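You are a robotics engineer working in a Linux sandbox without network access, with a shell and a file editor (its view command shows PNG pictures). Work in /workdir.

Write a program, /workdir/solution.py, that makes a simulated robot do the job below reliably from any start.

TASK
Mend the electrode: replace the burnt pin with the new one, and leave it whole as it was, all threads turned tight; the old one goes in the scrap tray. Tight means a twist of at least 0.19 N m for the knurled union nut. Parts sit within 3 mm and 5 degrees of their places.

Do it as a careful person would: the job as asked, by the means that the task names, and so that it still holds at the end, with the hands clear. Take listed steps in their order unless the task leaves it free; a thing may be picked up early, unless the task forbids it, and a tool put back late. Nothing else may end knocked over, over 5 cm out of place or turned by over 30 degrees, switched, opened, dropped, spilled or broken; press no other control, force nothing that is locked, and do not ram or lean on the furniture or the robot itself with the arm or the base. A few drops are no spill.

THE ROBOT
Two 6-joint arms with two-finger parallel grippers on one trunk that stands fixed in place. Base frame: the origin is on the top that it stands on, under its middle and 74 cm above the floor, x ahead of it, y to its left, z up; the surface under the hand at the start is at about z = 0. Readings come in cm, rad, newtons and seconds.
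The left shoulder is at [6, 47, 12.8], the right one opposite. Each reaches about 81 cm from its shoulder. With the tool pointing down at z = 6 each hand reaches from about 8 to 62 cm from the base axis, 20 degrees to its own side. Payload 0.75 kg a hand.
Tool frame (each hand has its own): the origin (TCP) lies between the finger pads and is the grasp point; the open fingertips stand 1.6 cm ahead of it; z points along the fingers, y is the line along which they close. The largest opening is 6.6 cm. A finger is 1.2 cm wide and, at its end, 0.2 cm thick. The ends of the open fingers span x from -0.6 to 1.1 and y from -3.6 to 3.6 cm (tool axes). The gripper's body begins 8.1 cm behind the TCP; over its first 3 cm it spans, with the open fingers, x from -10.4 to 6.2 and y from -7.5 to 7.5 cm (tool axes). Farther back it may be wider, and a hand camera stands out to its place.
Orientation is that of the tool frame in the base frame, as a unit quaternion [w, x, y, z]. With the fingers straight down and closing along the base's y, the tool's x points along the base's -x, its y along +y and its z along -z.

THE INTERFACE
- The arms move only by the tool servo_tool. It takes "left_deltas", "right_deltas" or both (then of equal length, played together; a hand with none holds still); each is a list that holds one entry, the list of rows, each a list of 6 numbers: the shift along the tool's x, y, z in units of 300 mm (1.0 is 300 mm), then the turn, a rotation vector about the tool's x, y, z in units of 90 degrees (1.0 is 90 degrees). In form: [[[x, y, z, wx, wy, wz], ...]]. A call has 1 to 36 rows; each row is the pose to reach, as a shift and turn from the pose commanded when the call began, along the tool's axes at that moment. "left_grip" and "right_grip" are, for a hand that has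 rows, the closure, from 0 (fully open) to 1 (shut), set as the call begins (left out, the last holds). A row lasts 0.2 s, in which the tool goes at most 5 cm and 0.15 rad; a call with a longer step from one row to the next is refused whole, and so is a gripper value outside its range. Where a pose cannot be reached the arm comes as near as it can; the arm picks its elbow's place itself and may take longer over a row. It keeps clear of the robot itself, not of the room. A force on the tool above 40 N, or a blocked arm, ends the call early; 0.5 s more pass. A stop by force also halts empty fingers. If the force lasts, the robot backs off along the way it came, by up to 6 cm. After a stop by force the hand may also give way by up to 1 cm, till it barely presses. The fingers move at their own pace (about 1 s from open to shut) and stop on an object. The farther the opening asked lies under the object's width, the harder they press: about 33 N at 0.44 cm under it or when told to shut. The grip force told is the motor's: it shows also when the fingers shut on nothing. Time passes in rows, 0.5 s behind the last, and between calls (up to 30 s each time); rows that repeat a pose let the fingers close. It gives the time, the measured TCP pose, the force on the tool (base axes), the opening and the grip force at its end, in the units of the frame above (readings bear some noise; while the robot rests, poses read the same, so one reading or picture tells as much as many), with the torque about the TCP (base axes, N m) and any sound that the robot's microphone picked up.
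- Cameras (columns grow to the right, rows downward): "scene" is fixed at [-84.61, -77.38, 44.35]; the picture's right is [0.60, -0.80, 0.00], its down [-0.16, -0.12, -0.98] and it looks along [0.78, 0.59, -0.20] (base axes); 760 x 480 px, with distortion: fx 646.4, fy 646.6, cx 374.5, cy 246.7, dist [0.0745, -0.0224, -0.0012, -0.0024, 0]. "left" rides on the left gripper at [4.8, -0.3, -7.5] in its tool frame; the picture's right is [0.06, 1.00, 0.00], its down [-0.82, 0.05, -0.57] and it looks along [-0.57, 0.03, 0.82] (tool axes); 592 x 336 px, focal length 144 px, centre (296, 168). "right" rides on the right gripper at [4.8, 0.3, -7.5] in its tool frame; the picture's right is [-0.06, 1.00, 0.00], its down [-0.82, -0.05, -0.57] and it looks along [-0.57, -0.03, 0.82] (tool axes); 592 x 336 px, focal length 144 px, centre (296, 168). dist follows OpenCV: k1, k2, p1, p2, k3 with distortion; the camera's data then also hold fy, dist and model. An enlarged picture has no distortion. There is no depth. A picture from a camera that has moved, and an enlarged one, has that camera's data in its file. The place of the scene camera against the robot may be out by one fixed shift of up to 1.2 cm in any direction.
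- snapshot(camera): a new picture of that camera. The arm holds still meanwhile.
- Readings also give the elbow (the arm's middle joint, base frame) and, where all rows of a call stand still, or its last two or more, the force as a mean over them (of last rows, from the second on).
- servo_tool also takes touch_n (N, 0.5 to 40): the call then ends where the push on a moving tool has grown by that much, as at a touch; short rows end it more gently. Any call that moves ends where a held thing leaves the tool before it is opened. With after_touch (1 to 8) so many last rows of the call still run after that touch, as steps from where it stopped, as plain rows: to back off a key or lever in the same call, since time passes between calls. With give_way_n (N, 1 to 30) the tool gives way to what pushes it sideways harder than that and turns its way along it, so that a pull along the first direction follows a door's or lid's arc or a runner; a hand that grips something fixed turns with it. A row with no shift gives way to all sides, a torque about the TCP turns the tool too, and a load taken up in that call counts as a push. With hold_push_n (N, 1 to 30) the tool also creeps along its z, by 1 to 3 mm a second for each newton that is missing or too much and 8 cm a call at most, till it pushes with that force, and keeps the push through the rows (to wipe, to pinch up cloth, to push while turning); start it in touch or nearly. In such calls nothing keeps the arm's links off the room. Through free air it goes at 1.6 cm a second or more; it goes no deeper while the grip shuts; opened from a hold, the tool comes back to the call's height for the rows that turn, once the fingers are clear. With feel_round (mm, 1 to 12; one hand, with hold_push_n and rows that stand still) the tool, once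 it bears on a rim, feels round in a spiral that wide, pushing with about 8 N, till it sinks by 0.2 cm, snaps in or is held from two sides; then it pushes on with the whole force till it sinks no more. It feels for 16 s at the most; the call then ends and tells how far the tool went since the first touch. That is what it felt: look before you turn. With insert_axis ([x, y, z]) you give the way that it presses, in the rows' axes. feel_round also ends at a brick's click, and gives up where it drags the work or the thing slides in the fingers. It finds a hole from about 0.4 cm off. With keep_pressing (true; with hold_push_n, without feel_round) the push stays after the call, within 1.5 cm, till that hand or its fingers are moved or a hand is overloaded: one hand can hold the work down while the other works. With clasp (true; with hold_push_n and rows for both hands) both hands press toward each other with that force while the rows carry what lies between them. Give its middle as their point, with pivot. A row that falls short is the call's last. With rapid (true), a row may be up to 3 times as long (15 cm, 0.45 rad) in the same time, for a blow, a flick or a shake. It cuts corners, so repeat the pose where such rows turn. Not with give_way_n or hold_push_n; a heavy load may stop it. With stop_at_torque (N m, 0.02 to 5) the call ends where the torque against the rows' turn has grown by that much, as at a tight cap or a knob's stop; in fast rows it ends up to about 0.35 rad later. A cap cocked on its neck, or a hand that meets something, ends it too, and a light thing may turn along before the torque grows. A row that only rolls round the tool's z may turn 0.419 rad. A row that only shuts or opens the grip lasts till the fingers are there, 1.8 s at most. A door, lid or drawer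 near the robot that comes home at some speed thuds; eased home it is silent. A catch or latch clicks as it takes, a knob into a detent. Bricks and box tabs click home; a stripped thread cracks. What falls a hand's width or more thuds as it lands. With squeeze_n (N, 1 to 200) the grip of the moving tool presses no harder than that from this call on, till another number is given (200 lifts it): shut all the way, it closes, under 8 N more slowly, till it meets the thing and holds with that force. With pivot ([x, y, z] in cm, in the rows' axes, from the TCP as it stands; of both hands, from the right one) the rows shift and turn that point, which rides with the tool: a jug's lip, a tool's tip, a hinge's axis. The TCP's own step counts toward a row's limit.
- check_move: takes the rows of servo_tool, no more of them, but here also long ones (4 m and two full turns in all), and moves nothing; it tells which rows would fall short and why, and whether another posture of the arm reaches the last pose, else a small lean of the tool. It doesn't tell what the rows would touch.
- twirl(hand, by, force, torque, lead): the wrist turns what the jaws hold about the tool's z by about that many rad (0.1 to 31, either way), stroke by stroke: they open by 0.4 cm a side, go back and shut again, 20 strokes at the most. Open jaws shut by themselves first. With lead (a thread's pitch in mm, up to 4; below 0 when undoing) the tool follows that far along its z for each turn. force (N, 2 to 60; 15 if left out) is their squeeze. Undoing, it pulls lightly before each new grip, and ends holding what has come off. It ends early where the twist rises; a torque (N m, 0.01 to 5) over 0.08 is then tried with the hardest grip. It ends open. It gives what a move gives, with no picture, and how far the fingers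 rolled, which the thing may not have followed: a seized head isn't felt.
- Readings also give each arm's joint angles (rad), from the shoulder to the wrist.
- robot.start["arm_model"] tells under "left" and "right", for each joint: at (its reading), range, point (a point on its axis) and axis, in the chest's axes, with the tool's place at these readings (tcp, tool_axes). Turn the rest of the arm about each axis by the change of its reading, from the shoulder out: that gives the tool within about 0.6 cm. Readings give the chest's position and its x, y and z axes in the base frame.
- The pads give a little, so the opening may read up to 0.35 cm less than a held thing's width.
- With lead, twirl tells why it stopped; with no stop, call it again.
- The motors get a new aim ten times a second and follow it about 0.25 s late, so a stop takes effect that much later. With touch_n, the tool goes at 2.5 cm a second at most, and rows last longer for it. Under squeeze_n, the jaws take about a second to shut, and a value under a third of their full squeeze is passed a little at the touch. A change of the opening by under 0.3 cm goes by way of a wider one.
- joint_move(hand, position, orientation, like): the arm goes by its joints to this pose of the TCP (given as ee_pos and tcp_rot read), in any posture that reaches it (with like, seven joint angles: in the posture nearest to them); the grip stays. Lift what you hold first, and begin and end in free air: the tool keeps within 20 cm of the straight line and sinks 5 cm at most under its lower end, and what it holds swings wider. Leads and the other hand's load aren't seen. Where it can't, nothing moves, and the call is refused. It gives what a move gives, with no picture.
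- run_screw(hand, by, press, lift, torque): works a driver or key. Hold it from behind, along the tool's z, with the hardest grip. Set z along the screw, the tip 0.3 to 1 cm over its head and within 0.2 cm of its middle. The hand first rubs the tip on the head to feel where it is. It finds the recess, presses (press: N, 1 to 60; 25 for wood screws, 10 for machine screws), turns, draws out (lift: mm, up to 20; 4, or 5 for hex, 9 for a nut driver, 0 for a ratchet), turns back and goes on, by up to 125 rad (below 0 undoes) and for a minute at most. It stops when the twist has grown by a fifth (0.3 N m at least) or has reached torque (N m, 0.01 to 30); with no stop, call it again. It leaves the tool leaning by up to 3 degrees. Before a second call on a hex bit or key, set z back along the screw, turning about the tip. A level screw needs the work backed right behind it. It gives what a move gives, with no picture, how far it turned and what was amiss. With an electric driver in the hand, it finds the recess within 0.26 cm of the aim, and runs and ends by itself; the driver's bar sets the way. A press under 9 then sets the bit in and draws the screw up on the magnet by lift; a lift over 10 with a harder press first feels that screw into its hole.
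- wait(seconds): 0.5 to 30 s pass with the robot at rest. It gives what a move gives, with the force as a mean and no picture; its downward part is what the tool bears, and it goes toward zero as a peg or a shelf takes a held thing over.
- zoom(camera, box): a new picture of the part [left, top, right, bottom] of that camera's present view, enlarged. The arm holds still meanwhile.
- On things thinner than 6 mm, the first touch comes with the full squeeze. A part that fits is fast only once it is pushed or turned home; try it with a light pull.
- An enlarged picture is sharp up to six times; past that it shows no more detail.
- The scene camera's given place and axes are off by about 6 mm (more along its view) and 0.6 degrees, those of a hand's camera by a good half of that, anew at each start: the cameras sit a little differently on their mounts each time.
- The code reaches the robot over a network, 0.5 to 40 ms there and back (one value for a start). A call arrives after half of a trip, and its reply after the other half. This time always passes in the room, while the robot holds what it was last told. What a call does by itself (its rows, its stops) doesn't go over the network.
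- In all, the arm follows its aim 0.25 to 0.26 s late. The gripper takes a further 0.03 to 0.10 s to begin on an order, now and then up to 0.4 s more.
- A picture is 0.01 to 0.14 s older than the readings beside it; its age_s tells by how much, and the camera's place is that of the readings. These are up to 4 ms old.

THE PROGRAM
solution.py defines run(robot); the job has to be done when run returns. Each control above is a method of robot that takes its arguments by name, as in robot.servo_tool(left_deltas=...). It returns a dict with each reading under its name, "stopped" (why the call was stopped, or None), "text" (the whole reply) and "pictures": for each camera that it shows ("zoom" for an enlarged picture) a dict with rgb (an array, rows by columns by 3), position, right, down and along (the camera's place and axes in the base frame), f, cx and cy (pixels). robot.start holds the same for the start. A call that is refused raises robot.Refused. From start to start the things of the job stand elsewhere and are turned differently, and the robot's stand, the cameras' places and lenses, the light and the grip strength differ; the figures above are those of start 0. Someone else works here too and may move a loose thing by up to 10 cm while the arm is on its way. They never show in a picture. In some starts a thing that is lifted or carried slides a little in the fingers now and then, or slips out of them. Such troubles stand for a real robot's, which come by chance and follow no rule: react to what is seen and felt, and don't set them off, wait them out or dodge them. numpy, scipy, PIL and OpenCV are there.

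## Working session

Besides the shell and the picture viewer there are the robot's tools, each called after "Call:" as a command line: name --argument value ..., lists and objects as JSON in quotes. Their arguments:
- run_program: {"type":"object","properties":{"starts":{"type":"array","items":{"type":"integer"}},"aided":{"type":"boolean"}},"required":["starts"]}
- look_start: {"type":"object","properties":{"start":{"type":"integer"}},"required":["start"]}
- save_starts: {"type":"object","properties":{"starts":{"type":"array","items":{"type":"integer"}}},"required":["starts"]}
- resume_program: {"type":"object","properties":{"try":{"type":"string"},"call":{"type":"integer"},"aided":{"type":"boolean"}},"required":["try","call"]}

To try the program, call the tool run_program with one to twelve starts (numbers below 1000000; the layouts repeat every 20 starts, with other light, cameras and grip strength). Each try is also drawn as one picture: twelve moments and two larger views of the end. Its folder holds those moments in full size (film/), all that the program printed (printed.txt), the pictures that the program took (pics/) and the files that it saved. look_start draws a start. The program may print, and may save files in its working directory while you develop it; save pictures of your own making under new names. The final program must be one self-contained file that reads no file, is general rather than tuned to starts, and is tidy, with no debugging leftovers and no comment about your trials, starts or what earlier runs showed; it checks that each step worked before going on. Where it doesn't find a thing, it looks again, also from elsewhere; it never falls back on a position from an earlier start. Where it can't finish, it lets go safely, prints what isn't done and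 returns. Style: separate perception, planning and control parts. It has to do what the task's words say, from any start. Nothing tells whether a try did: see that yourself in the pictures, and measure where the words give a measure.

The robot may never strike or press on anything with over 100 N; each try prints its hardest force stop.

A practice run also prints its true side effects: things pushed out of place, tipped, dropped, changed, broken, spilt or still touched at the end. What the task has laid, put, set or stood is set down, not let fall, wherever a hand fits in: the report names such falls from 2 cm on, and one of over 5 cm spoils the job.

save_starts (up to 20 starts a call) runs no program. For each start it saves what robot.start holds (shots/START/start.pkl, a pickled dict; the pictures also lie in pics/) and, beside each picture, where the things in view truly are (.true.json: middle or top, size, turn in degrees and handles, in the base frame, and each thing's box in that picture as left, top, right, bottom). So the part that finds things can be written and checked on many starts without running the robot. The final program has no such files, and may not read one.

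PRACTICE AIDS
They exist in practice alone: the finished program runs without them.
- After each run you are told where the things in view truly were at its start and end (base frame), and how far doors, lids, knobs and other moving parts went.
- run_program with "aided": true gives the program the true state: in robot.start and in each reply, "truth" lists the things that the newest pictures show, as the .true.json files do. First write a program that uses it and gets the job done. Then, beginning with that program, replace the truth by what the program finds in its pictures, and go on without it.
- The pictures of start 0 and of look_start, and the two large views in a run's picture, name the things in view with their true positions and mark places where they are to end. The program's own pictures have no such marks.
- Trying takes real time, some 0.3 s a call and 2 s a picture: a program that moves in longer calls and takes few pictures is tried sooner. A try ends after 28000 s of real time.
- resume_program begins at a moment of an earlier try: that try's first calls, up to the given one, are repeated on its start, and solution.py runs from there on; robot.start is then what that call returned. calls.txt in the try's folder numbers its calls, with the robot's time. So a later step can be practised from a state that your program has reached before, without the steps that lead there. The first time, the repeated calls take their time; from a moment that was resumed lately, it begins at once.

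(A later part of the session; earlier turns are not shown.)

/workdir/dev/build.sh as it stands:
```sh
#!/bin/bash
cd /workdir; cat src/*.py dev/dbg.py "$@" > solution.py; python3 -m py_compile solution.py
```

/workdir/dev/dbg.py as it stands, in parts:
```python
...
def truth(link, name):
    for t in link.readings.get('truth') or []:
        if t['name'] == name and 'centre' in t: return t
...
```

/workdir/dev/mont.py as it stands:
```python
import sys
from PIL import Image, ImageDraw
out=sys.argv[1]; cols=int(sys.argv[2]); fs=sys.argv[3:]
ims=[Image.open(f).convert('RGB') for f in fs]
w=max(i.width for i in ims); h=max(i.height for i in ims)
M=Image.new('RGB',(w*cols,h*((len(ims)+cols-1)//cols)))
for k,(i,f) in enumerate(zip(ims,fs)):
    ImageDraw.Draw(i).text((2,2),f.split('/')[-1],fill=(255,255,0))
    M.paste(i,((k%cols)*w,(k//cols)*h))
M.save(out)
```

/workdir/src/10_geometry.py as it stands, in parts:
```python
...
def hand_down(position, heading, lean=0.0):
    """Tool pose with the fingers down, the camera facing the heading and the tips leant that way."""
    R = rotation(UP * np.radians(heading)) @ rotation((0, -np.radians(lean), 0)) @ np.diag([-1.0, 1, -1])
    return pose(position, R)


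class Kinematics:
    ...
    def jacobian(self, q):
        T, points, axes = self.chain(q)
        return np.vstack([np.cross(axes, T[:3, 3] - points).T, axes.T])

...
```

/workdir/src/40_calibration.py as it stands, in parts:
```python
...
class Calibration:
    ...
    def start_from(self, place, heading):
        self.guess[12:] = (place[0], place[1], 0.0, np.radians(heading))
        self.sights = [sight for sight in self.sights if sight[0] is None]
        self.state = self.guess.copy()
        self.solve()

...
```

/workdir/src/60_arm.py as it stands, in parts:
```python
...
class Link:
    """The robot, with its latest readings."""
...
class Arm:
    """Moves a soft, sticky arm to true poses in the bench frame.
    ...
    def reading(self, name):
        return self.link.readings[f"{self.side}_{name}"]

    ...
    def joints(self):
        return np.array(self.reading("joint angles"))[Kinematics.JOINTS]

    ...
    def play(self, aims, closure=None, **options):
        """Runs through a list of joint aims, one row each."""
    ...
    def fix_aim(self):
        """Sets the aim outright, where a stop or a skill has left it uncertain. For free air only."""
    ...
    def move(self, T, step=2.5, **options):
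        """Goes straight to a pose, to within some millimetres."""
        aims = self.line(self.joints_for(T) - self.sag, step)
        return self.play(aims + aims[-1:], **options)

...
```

View /tmp/m1.png

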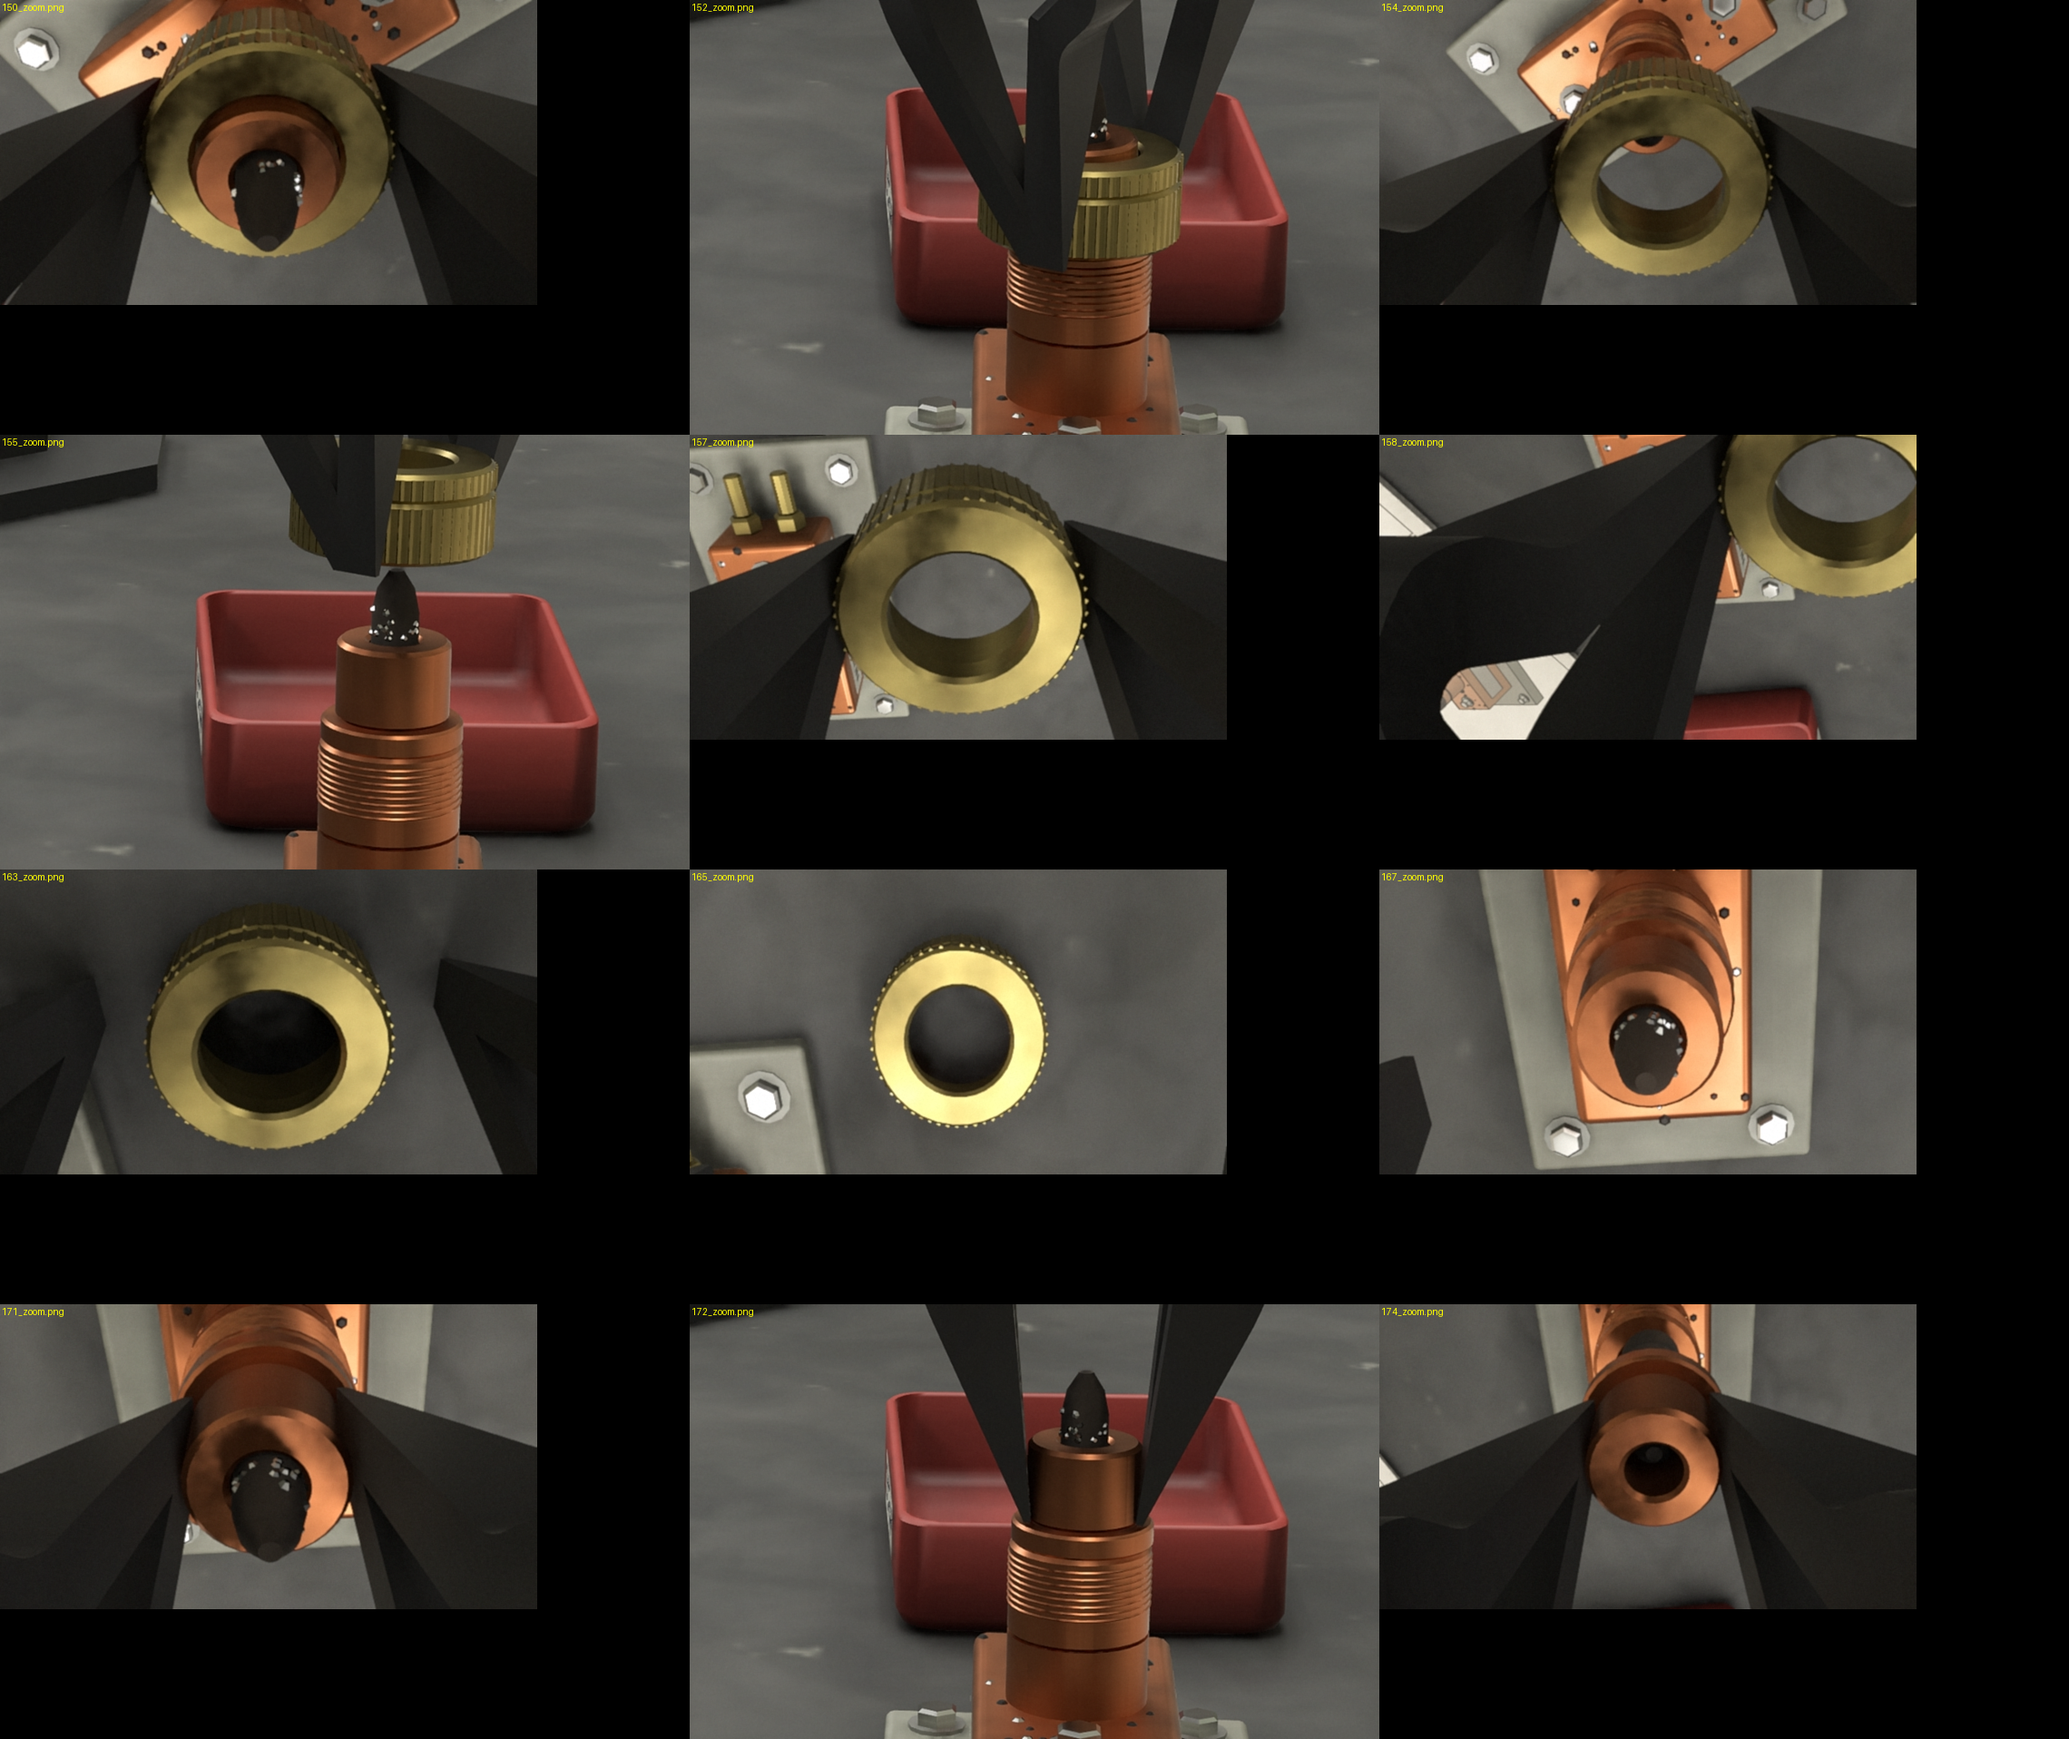

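View /tmp/m2.png

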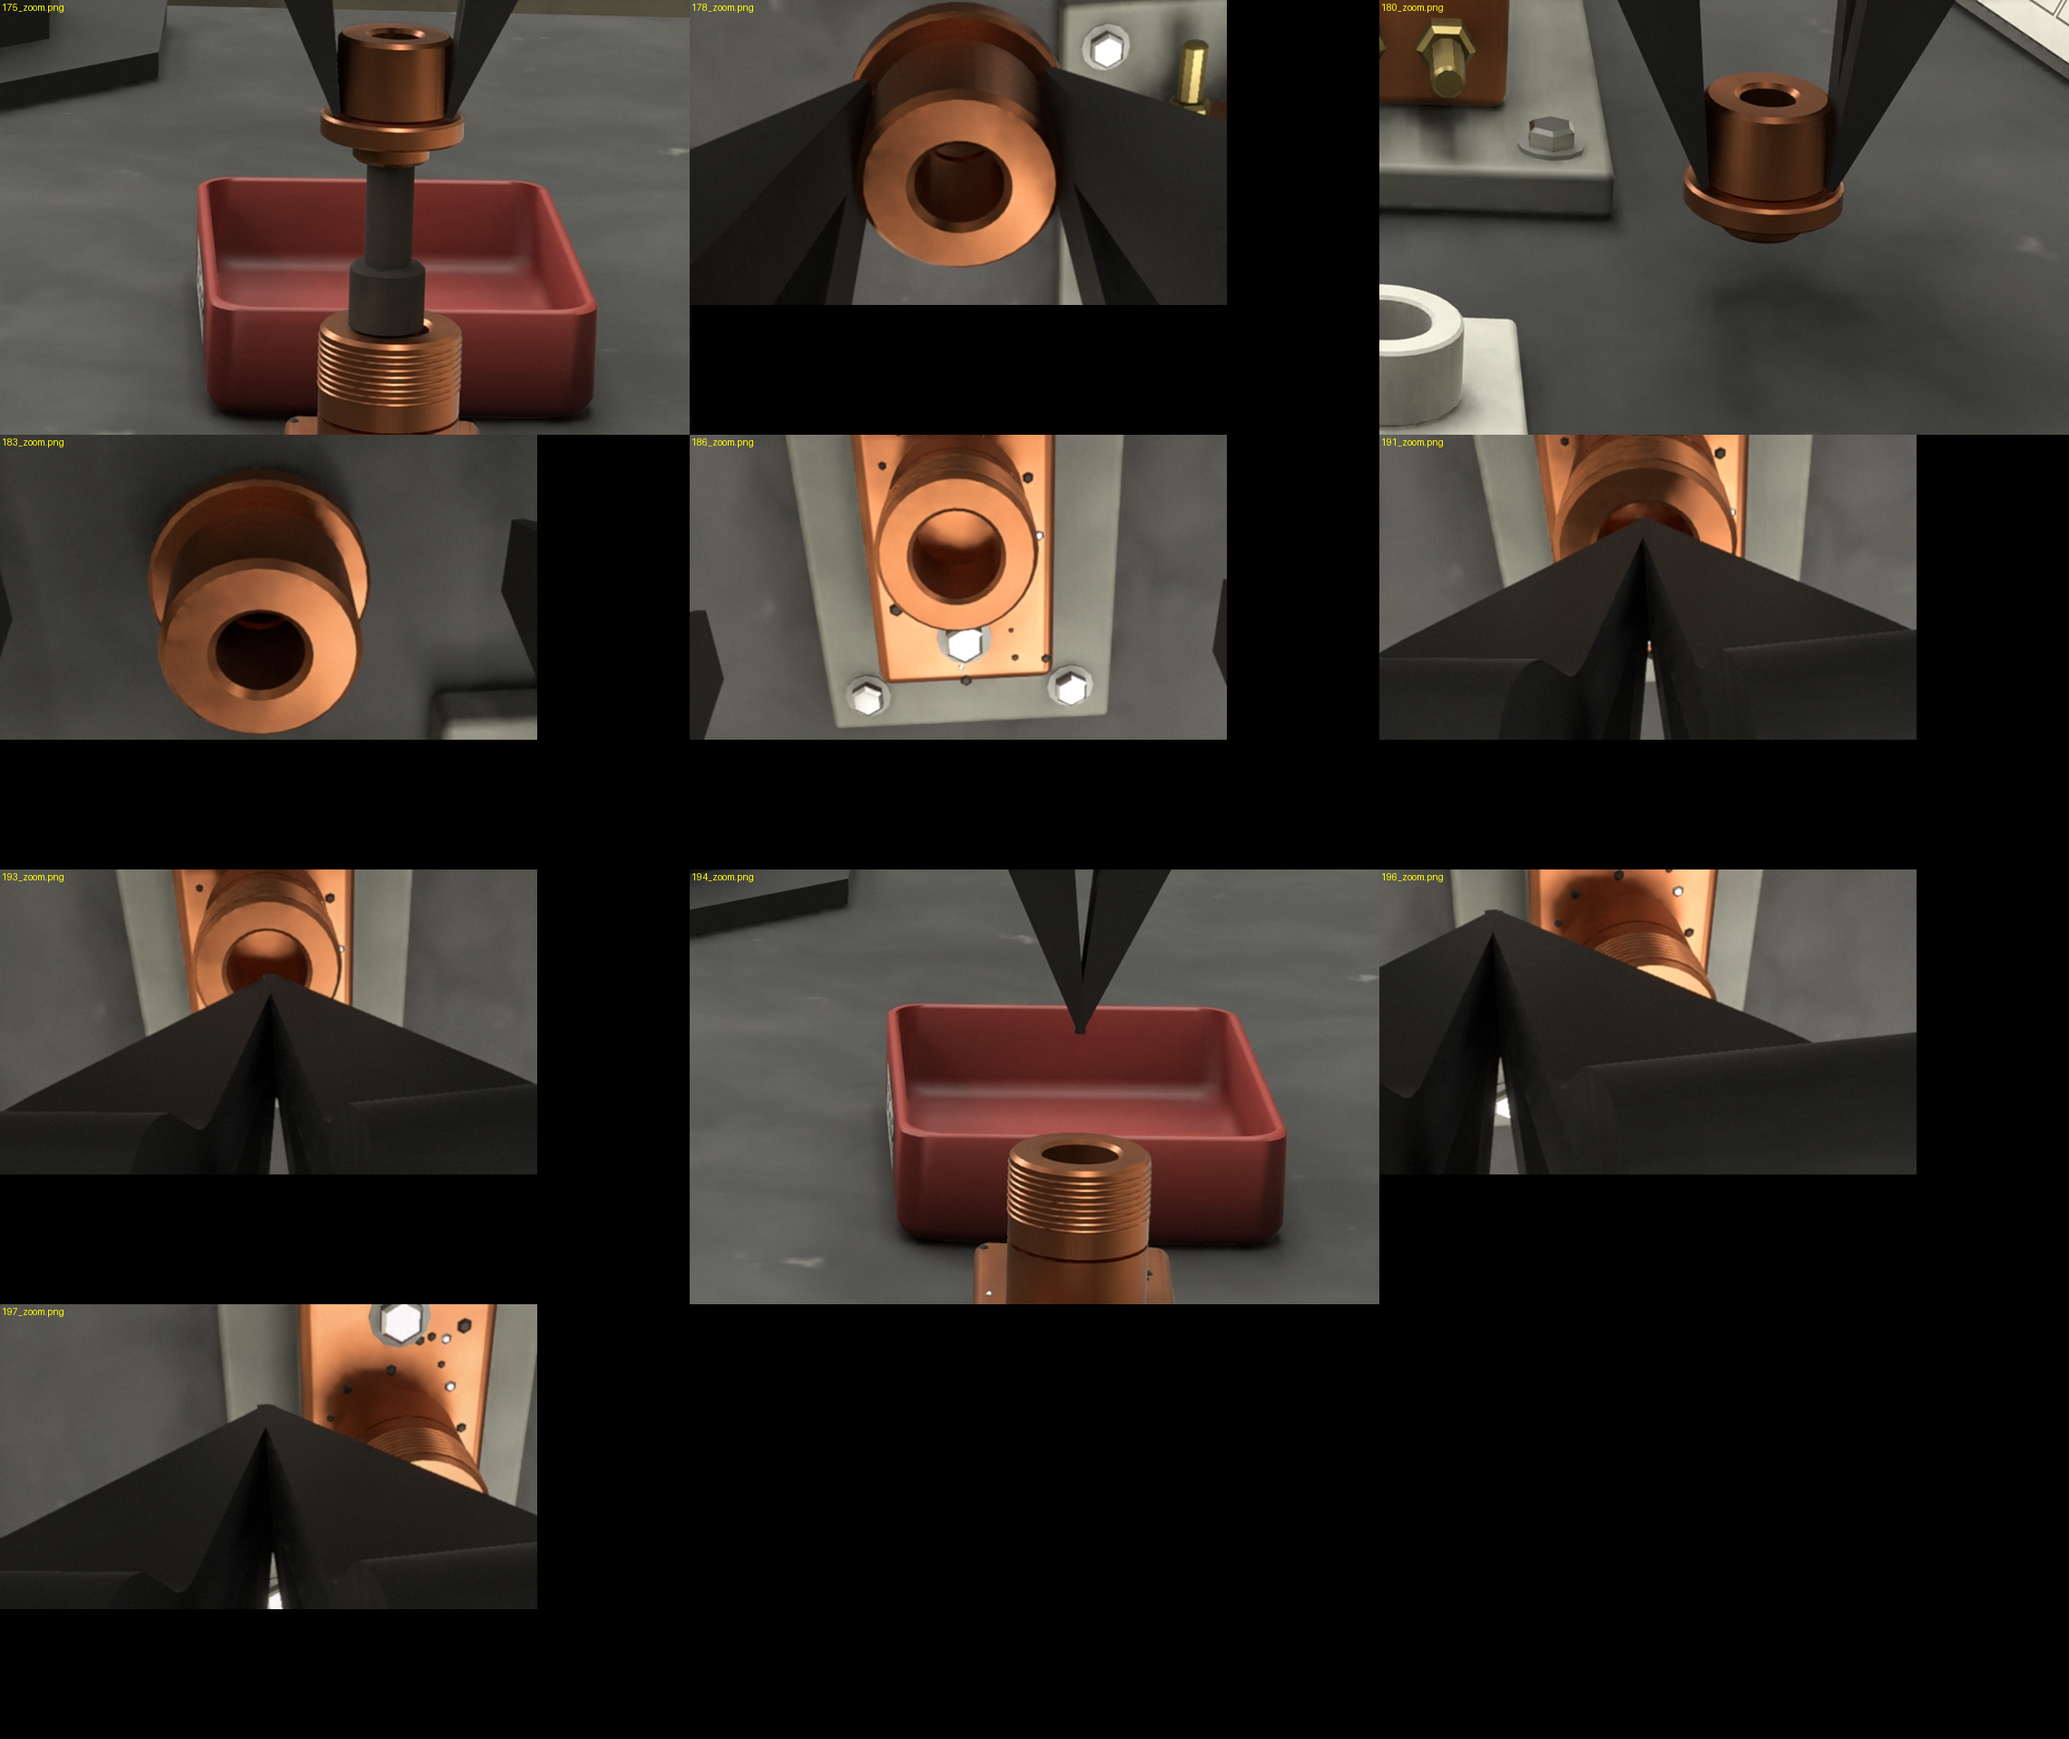

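```bash
cd /workdir; cat dev/e3.py dev/x1.py dev/explib.py; ls runs/004_start17 runs/005_start17 runs/005_start3| head -60; cat dev/t6.py dev/t7.py
```

```text
def run(robot):
    a=Arm(robot,'right'); m=robot.start['arm_model']['right']; D=[]
    c=np.array(truth(robot.start,'knurled union nut')['centre'])
    T=TT([c[0],c[1],16],down(90))
    r=a.take(robot.joint_move(hand='right',position=list(T[:3,3]),orientation=R_quat(T[:3,:3]))); say(r['text'])
    q0=IK(m,T,np.array(r['right_joint angles'])[JI]); qc=q0.copy()
    def go(qs,tag):
        nonlocal qc
        r=robot.servo_tool(right_deltas=[[row(FK(m,qc),FK(m,q)) for q in qs]]); qc=qs[-1].copy()
        D.append((tag,qc-q0,r['time'],IK(m,tool_T(r),qc)-q0,np.array(r['right_joint angles'])[JI]-q0,np.r_[r['right_wrist_force'],r['right_torque']],jac(m,qc)))
    for j,A in enumerate([.04,.03,.03,.06,.04,.06]):
        for s in np.r_[1:9,7:-9:-1,-7:1]/8:
            q=q0.copy(); q[j]+=A*s; go([q,q],j)
    rng=np.random.default_rng(0); amp=np.array([.015,.012,.012,.03,.02,.03])
    for k in range(12):
        go([q0+rng.normal(size=6)*.03]*2,'away'); go([q0]*2,'back')
        n=(8,16,30)[k%3]
        go([q0+amp*(-1)**i*(1-i/n) for i in range(n)]+[q0],'dither%d'%n)
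    pickle.dump(D,open('d.pkl','wb'))
def scene_zoom(link, P, half=56):
    d=link.robot.start['pictures']['scene']; q=np.array([d['right'],d['down'],d['along']])@(np.array(P)-d['position']); u=q[:2]/q[2]*d['f']+[d['cx'],d['cy']]
    link.call('zoom',camera='scene',box=[int(u[0]-half),int(u[1]-half*.63),int(u[0]+half),int(u[1]+half*.63)])
def prelude(robot):
    link=Link(robot); a=Arm(link,'right'); l=Arm(link,'left')
    c=truth(link,'knurled union nut')['centre']
    l.move(hand_down((20,38,30),-30))
    a.calibration.start_from(c,0)
    a.move(hand_down((0,-2,22),90)); a.sight_fingers(); a.sight_welder(assembled_outline,2,70)
    for p,h in (((0,2,15),90),((2,0,16),10),((-2,0,16),150),((0,0,14),90)):
        a.move(hand_down(p,h)); a.sight_welder(assembled_outline)
    debug(np.degrees(a.calibration.state[:6]),a.calibration.state[6:9],a.calibration.state[12:])
    return link,a,c
def run(robot):
    link,a,c=prelude(robot)
    for i in range(4):
        a.settle(hand_down((0,0,12.5),90),tolerance=0.0001,tries=5)
        a.move(hand_down((3,-5,15),90))
    a.settle(hand_down((0,0,12.5),90)); a.picture((0,0,9),5)
    a.settle(hand_down((0,0,8.6),90)); state(a,'at nut'); a.picture((0,0,9),4); scene_zoom(link,[c[0],c[1],9])
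    a.grip(0,squeeze_n=15); state(a,'gripped'); a.picture((0,0,9),4); scene_zoom(link,[c[0],c[1],9])
    for i in range(6):
        r=link.call('twirl',hand='right',by=-6.28,lead=-1.5,force=25); state(a,'twirl'); a.picture((0,0,9),4); tell(link,'knurled union nut'); scene_zoom(link,[c[0],c[1],9])
        if a.opening()<4.4: break
import numpy as np, pickle, time
from scipy.spatial.transform import Rotation as Rot
np.set_printoptions(precision=3, suppress=True, linewidth=160)
def quat_R(q): return Rot.from_quat([q[1],q[2],q[3],q[0]]).as_matrix()
def R_quat(R):
    q=Rot.from_matrix(R).as_quat(); return [float(q[3]),float(q[0]),float(q[1]),float(q[2])]
def down(yaw, pitch=0.0):
    "tool down; camera looks toward heading yaw (deg)"
    return Rot.from_euler('z',yaw,degrees=True).as_matrix()@Rot.from_euler('y',-pitch,degrees=True).as_matrix()@np.diag([-1.,1,-1])
LOG=[]
def truth(r,name):
    for t in r.get('truth',[]):
        if t['name']==name: return t
class Arm:
    def __init__(s,robot,side):
        s.r=robot; s.side=side; s.last=robot.start
    @property
    def p(s): return np.array(s.last[s.side+'_ee_pos'])
    @property
    def R(s): return quat_R(s.last[s.side+'_tcp_rot'])
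    def take(s,r,tag=''):
        s.last=r
        say(tag,'t',r['time'],'p',s.p,'rv',np.degrees(Rot.from_matrix(s.R@np.diag([-1.,1,-1])).as_rotvec()),'F',r[s.side+'_wrist_force'],'T',r[s.side+'_torque'],'w',r[s.side+'_grip_width'],r[s.side+'_finger_force'],r['stopped'] or '')
        return r
    def rel(s,d,w=(0,0,0),step=2.5,hold=1,grip=None,tag='',**kw):
        d=s.R.T@np.array(d,float); w=s.R.T@np.array(w,float)
        n=max(1,int(np.ceil(max(np.linalg.norm(d)/step,np.linalg.norm(w)/0.12))))
        n=min(n,36-hold)
        rows=[list(d*k/n/30)+list(w*k/n/(np.pi/2)) for k in range(1,n+1)]
        rows+= [rows[-1]]*hold
        a={s.side+'_deltas':[[[float(x) for x in r] for r in rows]]}
        if grip is not None: a[s.side+'_grip']=grip
        return s.take(s.r.servo_tool(**a,**kw),tag)
    def goto(s,p,R=None,n=1,**kw):
        for i in range(n):
            w=Rot.from_matrix(R@s.R.T).as_rotvec() if R is not None else (0,0,0)
            r=s.rel(np.array(p)-s.p,w,**kw)
        return r
    def shot(s,box=None,cam=None,tag=''):
        cam=cam or s.side
        r=s.r.snapshot(camera=cam) if box is None else s.r.zoom(camera=cam,box=box)
        pic=r['pictures']['zoom' if box is not None else cam]
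        LOG.append(dict(tag=tag,cam=cam,pic=pic,read={k:v for k,v in s.last.items() if k!='pictures'},rep={k:v for k,v in r.items() if k!='pictures'}))
        return pic
def save(): pickle.dump(LOG,open('log.pkl','wb'))
OUT=open('out.txt','w') if __name__!='__main__' else None
def say(*a):
    print(*a,file=OUT,flush=True)
runs/004_start17:
calls.txt
film
film.png
log.pkl
out.txt
pics
printed.txt
solution.py

runs/005_start17:
calls.txt
d.pkl
film
film.png
out.txt
pics
printed.txt
solution.py

runs/005_start3:
calls.txt
d.pkl
film
film.png
out.txt
pics
printed.txt
solution.py
exec(open('/workdir/dev/explib.py').read()); exec(open('/workdir/dev/vis0.py').read())
for ri,run in enumerate(('004_start10','004_start17')):
    L=pickle.load(open(f'/workdir/runs/{run}/log.pkl','rb'))
    m=pickle.load(open(f'/workdir/shots/{run[9:]}/start.pkl','rb'))['arm_model']['right']
    M=np.array([(inv(tool_T(l['read']))@View(l['pic']).T)[:3,3] for l in L]); print(M[10:].mean(0),M[10:].std(0))
    D=np.array([np.r_[pose_err(tool_T(l['read']),fk(m,l['read']['right_joint angles']))] for l in L]); print(D[10:].mean(0),D[10:].std(0))
for side in ('right','left'):
  Ms=[]
  for s in range(20):
    d=pickle.load(open(f'/workdir/shots/{s}/start.pkl','rb')); Ms.append(inv(tool_T(d,side))@View(d['pictures'][side]).T)
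  Ms=np.array(Ms); print(Ms.mean(0).round(4).tolist(),Ms[:,:3,3].std(0))
import pickle,numpy as np,glob
np.set_printoptions(precision=1, suppress=True, linewidth=200)
for f in sorted(glob.glob('/workdir/runs/005*/d.pkl')):
    D=pickle.load(open(f,'rb'))
    for j in range(6):
        d=[x for x in D if x[0]==j]; c=np.array([x[1][j] for x in d]); q=np.array([x[4][j] for x in d]); tau=np.array([(x[6].T@(x[5]*[.01,.01,.01,1,1,1]))[j] for x in d])
        print(j,np.round((q-c)*1e3).astype(int),np.round(np.polyfit(q-c,tau,1),2).tolist())
    for t in ('back','dither8','dither16','dither30'):
        e=np.array([x[3] for x in D if x[0]==t]); p=np.array([x[6]@x[3] for x in D if x[0]==t])[:,:3]; print(t,e.mean(0)*1e3,e.std(0)*1e3,p.mean(0)*10,p.std(0)*10)
```

```bash
cd /workdir; head -c 5000 runs/004_start17/printed.txt; echo; head -30 runs/008_start17/calls.txt | cut -c1-200; python3 - <<'E'
import pickle
s=pickle.load(open('shots/17/start.pkl','rb'))
print(s['arm_model']['right']); print(s.keys())
E
```

```text
1 2.0 s servo_tool
2 5.7 s servo_tool
3 5.7 s zoom
4 5.8 s zoom
5 7.6 s servo_tool
6 7.6 s zoom
7 11.0 s servo_tool
8 11.0 s zoom
9 16.5 s servo_tool
10 16.5 s zoom
11 19.3 s servo_tool
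12 19.3 s zoom
13 20.1 s joint_move
14 21.9 s servo_tool
15 23.6 s servo_tool
16 28.3 s servo_tool
17 30.0 s servo_tool
18 31.8 s servo_tool
19 33.5 s servo_tool
20 35.6 s servo_tool
21 37.9 s servo_tool
22 40.3 s servo_tool
23 42.6 s servo_tool
24 42.6 s zoom
25 42.6 s zoom
26 43.6 s servo_tool
27 44.5 s servo_tool
28 47.0 s servo_tool
29 53.6 s servo_tool
30 55.3 s servo_tool
{'at': [0.44576, -0.19705, 0.0, 1.40307, 0.0014, 1.95407, 0.44401], 'range': [[-3.05433, 3.05433], [-1.81514, 1.22173], [0.0, 0.0], [0.03491, 3.10669], [-3.05433, 3.05433], [-1.8326, 2.19911], [-3.05433, 3.05433]], 'point': [[6.0, -47.0, -4.8], [6.0, -47.0, 0.0], [6.0, -47.0, 0.0], [5.97, -47.02, 30.59], [22.83, -38.96, 37.72], [31.26, -34.93, 41.29], [31.08, -35.0, 30.82]], 'axis': [[0.0, 0.0, 1.0], [-0.4311, 0.9023, 0.0], [0.0, 0.0, 0.0], [-0.4311, 0.9023, 0.0], [0.8429, 0.4028, 0.3568], [-0.4316, 0.9021, 0.0013], [-0.0172, -0.0068, -0.9998]], 'slides': [False, False, False, False, False, False, False], 'tcp': [30.92, -35.07, 21.32], 'tool_axes': [[-0.9999, -0.0015, 0.0164], [-0.0016, 1.0, -0.0067], [-0.0164, -0.0068, -0.9998]]}
dict_keys(['stopped', 'text', 'time', 'left_ee_pos', 'left_tcp_rot', 'left_wrist_force', 'left_torque', 'left_grip_width', 'left_finger_force', 'left_joint angles', 'left_elbow', 'right_ee_pos', 'right_tcp_rot', 'right_wrist_force', 'right_torque', 'right_grip_width', 'right_finger_force', 'right_joint angles', 'right_elbow', 'chest position', 'chest axes', 'pictures', 'arm_model'])
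```

```bash
cd /workdir; python3 dev/t7.py
```

```text
0 [-5 -5 -1 -5 -6 -4 -6 -5  0  1  4  1  4  2  5  5  5  6  6  7  6  5  5  7  2 -3 -7 -5 -6 -4  3  1] [42.98, -0.0]
1 [ 6  2  0 -2  2 -2 -3 -1  3  7 11 14 18 22 19 18 19 23 21 19 20 20 21 17 14 10  6  2 -1 -2 -4 -6] [67.39, -0.5]
2 [17 13 18 15 21 17 18 17 22 26 30 29 32 29 31 28 27 26 25 29 27 27 26 27 23 19 15 13  9 12 12 18] [272.48, -5.34]
3 [ 0 -3 -5 -4 -4 -3 -5 -8  0 -3  1 -2  6  2 -2  0  1  1  2  2  0  1  2  2 -5 -2  1 -7 -3 -2  1 -7] [21.24, -0.0]
4 [ -3  -8  -2  -6 -11   0  -5 -10  -5   0   0  -4   1   3   1   1  -5   0   0  -6  -1  -3   2  -1  -6 -11  -4  -9  -5 -10  -5 -10] [146.62, 0.76]
5 [ 2 -1 -6 -4  0  0 -1 -4  4 11 17 12  6  9 17 10 15  8 11 14  8 15 13 11  4  1 -4 -5 -3 -3  1 -7] [14.29, -0.08]
back [ 4.8 12.1 24.  -0.5 -6.4  6.8] [5.5 7.3 6.4 3.9 4.2 5.5] [ -3.5  -3.2 -12. ] [1.6 1.9 2.5]
dither8 [ 6.6 10.4 21.8 -1.2 -2.9  6.1] [1.1 3.7 1.8 1.3 3.2 2.5] [ -4.1  -3.2 -10.7] [0.8 0.5 2. ]
dither16 [ 6.5  8.1 23.5 -0.1 -4.8  5.4] [0.9 3.  4.3 1.3 2.6 1.7] [ -4.4  -3.2 -10.2] [0.4 0.8 1.6]
dither30 [ 5.4  7.5 20.9  0.2 -3.8  5.4] [1.5 3.5 4.  0.9 1.9 1.4] [-3.8 -2.9 -9.2] [0.6 1.  0.3]
0 [-9 -9 -5 -5 -6 -6 -6 -4  1  6  8  8  7  9  3  7  8 10  9  7  9  9  9  8  3 -2 -1 -3 -1 -3 -4 -2] [36.44, -0.09]
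1 [ 6  2  7  4  0  3  2  8 11 15 19 23 24 28 23 27 23 27 26 30 24 28 31 28 22 18 14 11  7  3  8  6] [78.96, -0.99]
2 [ 3  2  1  4  4  8  6  2  7 11 13 17 17 18 19 19 16 15 11 10 14 14 17 11  7  4  2 -1  2  3 -1  4] [270.43, -1.92]
3 [-6 -3 -7 -2 -7 -3 -1 -4  3  6  2  5  3 -1  1  3  4  3  5  4  4  5  1 -1 -4 -4 -5 -3 -4 -4 -5 -3] [17.48, 0.01]
4 [-3 -3 -3 -2  0 -2 -5 -1  2  7  0  5  4  4  6  2  0  3 -1  1  6  0  5  2 -5 -3 -1 -6 -2  0  2 -3] [71.85, 0.05]
5 [ -4 -11  -1  -8  -2  -9   0  -7   0   8  15   9  16  10  16  18   8  12  11  12   8  11  14  16   2   1   1  -4   5  -2 -10   1] [12.69, -0.06]
back [ 5.2 19.9 10.2 -0.4 -1.3  6.7] [5.  7.9 6.2 3.2 3.5 3.7] [ -1.9  -1.7 -10.3] [1.6 1.8 2.9]
dither8 [ 6.  17.8  9.5 -0.9 -0.8  6.6] [1.7 3.3 1.8 0.9 4.7 0.8] [-2.1 -1.7 -9.4] [0.8 0.8 0.8]
dither16 [ 4.1 18.2  7.9 -1.   0.4  4.3] [0.6 3.9 2.3 0.7 0.7 1.6] [-1.4 -1.5 -9.1] [0.3 0.8 0.8]
dither30 [ 4.4 16.8  8.5  1.  -1.3  5.3] [2.3 1.7 0.5 0.7 2.8 2. ] [-1.9 -1.4 -8.7] [0.9 0.5 0.7]
```

```bash
cd /workdir
cat > dev/x4.py <<'E'
def run(robot):
    link=Link(robot); a=Arm(link,'right'); l=Arm(link,'left')
    c=truth(link,'knurled union nut')['centre']
    l.move(hand_down((20,38,30),-30))
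    a.calibration.start_from(c,0)
    a.move(hand_down((0,0,16),90)); a.fix_aim()
    q0=a.aim.copy(); D=[]; rng=np.random.default_rng(1)
    B=np.array([7,12,7,4,6,9])*1e-3*np.array([1,1,-1,1,1,1])
    def go(qs,tag):
        a.play(qs); D.append((tag,a.aim-q0,a.joints()-a.aim,a.kinematics.jacobian(q0),np.r_[a.reading('wrist_force'),a.reading('torque')],link.readings['time']))
    for rep in range(3):
        for k in (1.0,1.5,2.0,3.0):
            s=rng.choice([-1,1],6)
            for sg in (1,-1):
                go([q0+s*sg*.025]*2+[q0]*2,('back',k,s*sg))
                n=12
                go([q0+B*(-1)**i*(k+(0.6-k)*i/n) for i in range(n)]+[q0],('decay',k,s*sg))
            for sg in (1,-1):
                go([q0+sg*B*(-1)**i*k for i in range(6)]+[q0],('const',k,sg))
    pickle.dump(D,open('d.pkl','wb'))
E
dev/build.sh dev/x4.py
```

```text
(no output)
```

Call:
run_program --starts '[17,3]' --aided true

```text
start 17: the program ran to its end; ended at 160 s after 75 calls; force stops 0; side effects: none; picture: runs/010_start17/film.png
truly, at the start (base frame, cm): new pin middle [21.6, -35.2, 2.9], turned -66.0 degrees; electrode head middle [23.0, -10.0, 8.4], turned -90.0 degrees; knurled union nut middle [23.0, -10.0, 7.7], turned -90.0 degrees; burnt pin middle [23.0, -10.0, 8.4], turned -90.0 degrees; scrap tray top [23.5, 12.5, 0.4], turned -87.0 degrees; pin stand middle [22.5, -26.5, 1.0], turned -90.0 degrees; leaflet middle [48.4, -11.4, 13.3], turned -69.0 degrees
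truly, at the end (base frame, cm): new pin middle [21.6, -35.2, 2.9], turned -66.0 degrees; electrode head middle [23.0, -10.0, 8.4], turned -90.0 degrees; knurled union nut middle [23.0, -10.0, 7.7], turned -90.0 degrees; burnt pin middle [23.0, -10.0, 8.4], turned -90.0 degrees; scrap tray top [23.5, 12.5, 0.4], turned -87.0 degrees; pin stand middle [22.5, -26.5, 1.0], turned -90.0 degrees; leaflet middle [48.4, -11.4, 13.3], turned -69.0 degrees; scrap tray middle [23.5, 12.5, 1.5], turned -87.0 degrees

start 3: the program ran to its end; ended at 160 s after 75 calls; force stops 0; side effects: none; picture: runs/010_start3/film.png
truly, at the start (base frame, cm): new pin middle [8.2, -33.5, 2.9], turned -41.0 degrees; electrode head middle [8.0, -10.0, 8.4], turned -90.0 degrees; knurled union nut middle [8.0, -10.0, 7.7], turned -90.0 degrees; burnt pin middle [8.0, -10.0, 8.4], turned -90.0 degrees; pin stand middle [7.5, -26.5, 1.0], turned -90.0 degrees
truly, at the end (base frame, cm): new pin middle [8.2, -33.5, 2.9], turned -41.0 degrees; electrode head middle [8.0, -10.0, 8.4], turned -90.0 degrees; knurled union nut middle [8.0, -10.0, 7.7], turned -90.0 degrees; burnt pin middle [8.0, -10.0, 8.4], turned -90.0 degrees; scrap tray top [8.5, 12.5, 0.4], turned -87.0 degrees; pin stand middle [7.5, -26.5, 1.0], turned -90.0 degrees; scrap tray middle [8.5, 12.5, 1.5], turned -87.0 degrees; leaflet middle [42.8, 0.2, 13.3], turned -91.0 degrees
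```

```bash
cd /workdir; cat > dev/t8.py <<'E'
import pickle,numpy as np,glob,sys
np.set_printoptions(precision=1, suppress=True, linewidth=200)
for f in sorted(glob.glob('/workdir/runs/%s*/d.pkl'%sys.argv[1])):
    D=pickle.load(open(f,'rb')); print(f)
    for kind in ('back','decay','const'):
      for k in sorted(set(x[0][1] for x in D)):
        d=[x for x in D if x[0][:2]==(kind,k)]
        e=np.array([x[2] for x in d])*1e3; s=np.array([x[0][2]*np.ones(6) for x in d]); p=np.array([x[3]@x[2] for x in d])[:,:3]*10
        mem=(e*s).mean(0)
        print(kind,k,'mean',e.mean(0),'memory',mem,'rest',(e-e.mean(0)-mem*s).std(0),'xyz',p.mean(0),p.std(0))
E
python3 dev/t8.py 010
```

```text
/workdir/runs/010_start17/d.pkl
back 1.0 mean [ 1.  18.7  7.3 -0.1  1.3  0.4] memory [ 3.8 12.2  8.3  3.5 -1.2  4.5] rest [2.1 2.  5.7 1.4 2.6 2. ] xyz [-0.9 -1.  -9.9] [1.4 3.  5.4]
back 1.5 mean [ 1.2 16.2 13.  -1.  -1.9  0.6] memory [ 4.  11.   9.7  3.   3.7  5.3] rest [1.6 3.6 5.8 1.8 5.3 2.1] xyz [ -1.2  -1.8 -10.6] [1.4 2.5 1.7]
back 2.0 mean [-1.1 16.2  9.8  2.  -0.5 -2.1] memory [3.  9.7 6.2 1.7 2.7 7. ] rest [1.9 2.5 2.7 1.7 1.8 1.6] xyz [-0.6 -1.5 -9.6] [2.3 1.1 2.2]
back 3.0 mean [-0.8 13.  14.3 -0.5 -1.2 -1.9] memory [ 5.   7.8  9.7  1.8 -1.   3.5] rest [2.  3.1 4.7 1.8 2.4 2.6] xyz [-0.8 -2.7 -9.7] [2.5 2.4 3.9]
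decay 1.0 mean [ 0.9 15.5 10.  -1.5 -2.2 -1.4] memory [0.7 3.3 3.  0.5 0.  0.7] rest [0.7 1.6 3.6 0.7 2.2 0.7] xyz [-0.6 -1.2 -9.4] [0.5 0.9 1.4]
decay 1.5 mean [ 1.2 18.5  9.3 -1.1 -1.4 -0.3] memory [-0.7  2.3  0.3  0.2 -1.5  0.2] rest [1.1 0.5 1.8 1.1 2.  2. ] xyz [ -0.8  -1.  -10.4] [0.6 0.7 1. ]
decay 2.0 mean [ 0.5 16.8  9.2 -1.  -0.5 -2.6] memory [-0.3 -1.7 -1.2 -0.7 -0.7 -0.5] rest [1.5 2.7 2.1 0.7 2.4 1.5] xyz [-0.6 -1.3 -9.7] [0.8 0.7 0.7]
decay 3.0 mean [-0.1 16.5  9.8 -1.3 -0.  -1.1] memory [ 0.3  1.7  1.5  0.7  1.2 -1.7] rest [0.9 1.6 4.5 1.1 3.7 1.5] xyz [-0.4 -1.7 -9.7] [0.7 0.9 0.9]
const 1.0 mean [ 1.  14.2 10.8 -1.3  0.5 -0.8] memory [ 0.2 -0.3  0.8 -0.3 -0.3  0.7] rest [0.9 1.8 2.5 0.7 0.9 1.3] xyz [-1.1 -1.9 -9.1] [0.2 0.8 1.2]
const 1.5 mean [-0.5 15.5 11.7 -0.5 -0.2 -1.3] memory [-2.  -0.3  0.7 -0.8 -3.  -1.5] rest [1.8 2.5 2.2 1.5 2.4 3.3] xyz [-0.6 -2.1 -9.9] [1.4 0.6 0.5]
const 2.0 mean [ 0.4 16.5 10.5 -0.8  1.3 -0.9] memory [-0.8 -0.3 -2.8 -1.2 -1.2 -1.2] rest [1.9 0.9 2.  1.9 2.5 2.5] xyz [ -0.9  -1.9 -10. ] [1.4 0.7 1.1]
const 3.0 mean [ 0.4 17.3 10.7 -1.8 -0.4  0.1] memory [-5.2 -9.2  4.7 -2.8 -3.2 -6.2] rest [1.5 4.2 5.3 1.3 3.  2.3] xyz [ -0.6  -1.7 -10.3] [2.2 2.1 2.5]
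/workdir/runs/010_start3/d.pkl
back 1.0 mean [ 0.8 15.9  8.7  0.1  0.5 -0.7] memory [6.  9.8 7.2 2.5 1.7 4.8] rest [1.1 1.7 2.2 0.5 2.4 1.2] xyz [-0.4 -1.7 -8.6] [2.3 2.5 4.8]
back 1.5 mean [ 0.5 14.9  9.6  0.5  0.2  0.6] memory [ 5.3 11.5  8.7  3.2  1.7  3.2] rest [1.7 1.4 2.7 1.6 3.  1.8] xyz [-0.4 -1.9 -8.4] [1.9 2.4 1.9]
back 2.0 mean [ 1.5 14.6 10.6 -2.4 -1.   1.3] memory [6.  9.8 7.  0.3 1.5 4.2] rest [0.7 0.7 0.9 0.3 0.7 2.1] xyz [-0.2 -1.9 -8.6] [2.4 2.  1.6]
back 3.0 mean [-0.8 17.4  9.9 -0.5 -0.5 -0.2] memory [ 3.3  9.3  8.3  0.8 -0.3  7. ] rest [2.4 2.5 1.8 1.6 0.7 2.4] xyz [ 0.3 -1.7 -9.5] [1.3 2.2 3.8]
decay 1.0 mean [ 0.3 15.4  8.9  0.1 -1.7 -0.6] memory [ 0.8  3.7  3.3  0.5 -0.8  1.7] rest [0.7 1.2 0.5 1.6 1.4 1.5] xyz [-0.2 -1.3 -8.4] [0.5 0.7 1.8]
decay 1.5 mean [ 1.  16.2  9.7 -0.2 -0.8  0.8] memory [ 0.5  1.2  1.8 -0.5 -0.3 -0.3] rest [0.9 2.  1.7 1.6 2.5 1.3] xyz [-0.4 -1.6 -9. ] [0.5 1.1 0.3]
decay 2.0 mean [-0.8 16.7  8.4 -0.   1.2 -1.9] memory [ 1.   1.3  3.2 -0.7 -3.   0.3] rest [1.2 1.5 0.9 0.9 1.7 1.3] xyz [ 0.2 -1.7 -8.8] [0.5 1.2 0.5]
decay 3.0 mean [-0.2 14.4 11.4 -0.7 -2.2 -0.6] memory [ 0.   0.  -0.8  0.7  0.7 -1. ] rest [1.2 1.9 1.4 0.7 1.6 1.6] xyz [ 0.1 -1.9 -8.8] [0.4 0.5 0.5]
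const 1.0 mean [ 0.2 14.7 10.4 -0.4  3.7  0.1] memory [ 0.  -0.3  0.5 -0.3 -1.8  0.3] rest [0.  2.1 1.9 0.7 2.  1.3] xyz [-0.1 -2.8 -8.6] [0.1 0.8 0.4]
const 1.5 mean [-0.3 14.9  9.2  0.3 -0.  -1.2] memory [-0.8 -1.2 -0.7 -1.  -1.2 -1.7] rest [1.4 1.2 1.3 0.9 1.7 1.3] xyz [-0.  -1.8 -8.3] [0.7 0.5 0.7]
const 2.0 mean [-0.2 16.1  9.9  0.1 -1.  -1.1] memory [-2.3 -2.3  0.  -0.8 -4.2 -2.5] rest [2.  2.  1.6 1.2 3.4 2.9] xyz [-0.1 -1.7 -9. ] [1.3 0.8 1.4]
const 3.0 mean [ 3.  16.4  8.6  0.5 -0.   2.8] memory [-5.5 -7.7  3.  -1.5 -6.2 -8.3] rest [2.  1.3 2.1 1.5 2.2 1.7] xyz [-1.3 -1.5 -8.7] [2.5 0.8 2. ]
```

```bash
cd /workdir; ls runs/010_start3/film; python3 dev/mont.py /tmp/m1.png 2 runs/010_start3/film/$(ls runs/010_start3/film | tail -1) runs/010_start17/film/$(ls runs/010_start17/film | tail -1) shots/0/pics/000_scene.png shots/5/pics/000_scene.png
```

```text
00_0s.png
01_12s.png
02_31s.png
03_44s.png
04_57s.png
05_69s.png
06_88s.png
07_101s.png
08_114s.png
09_127s.png
10_152s.png
11_160s.png
```

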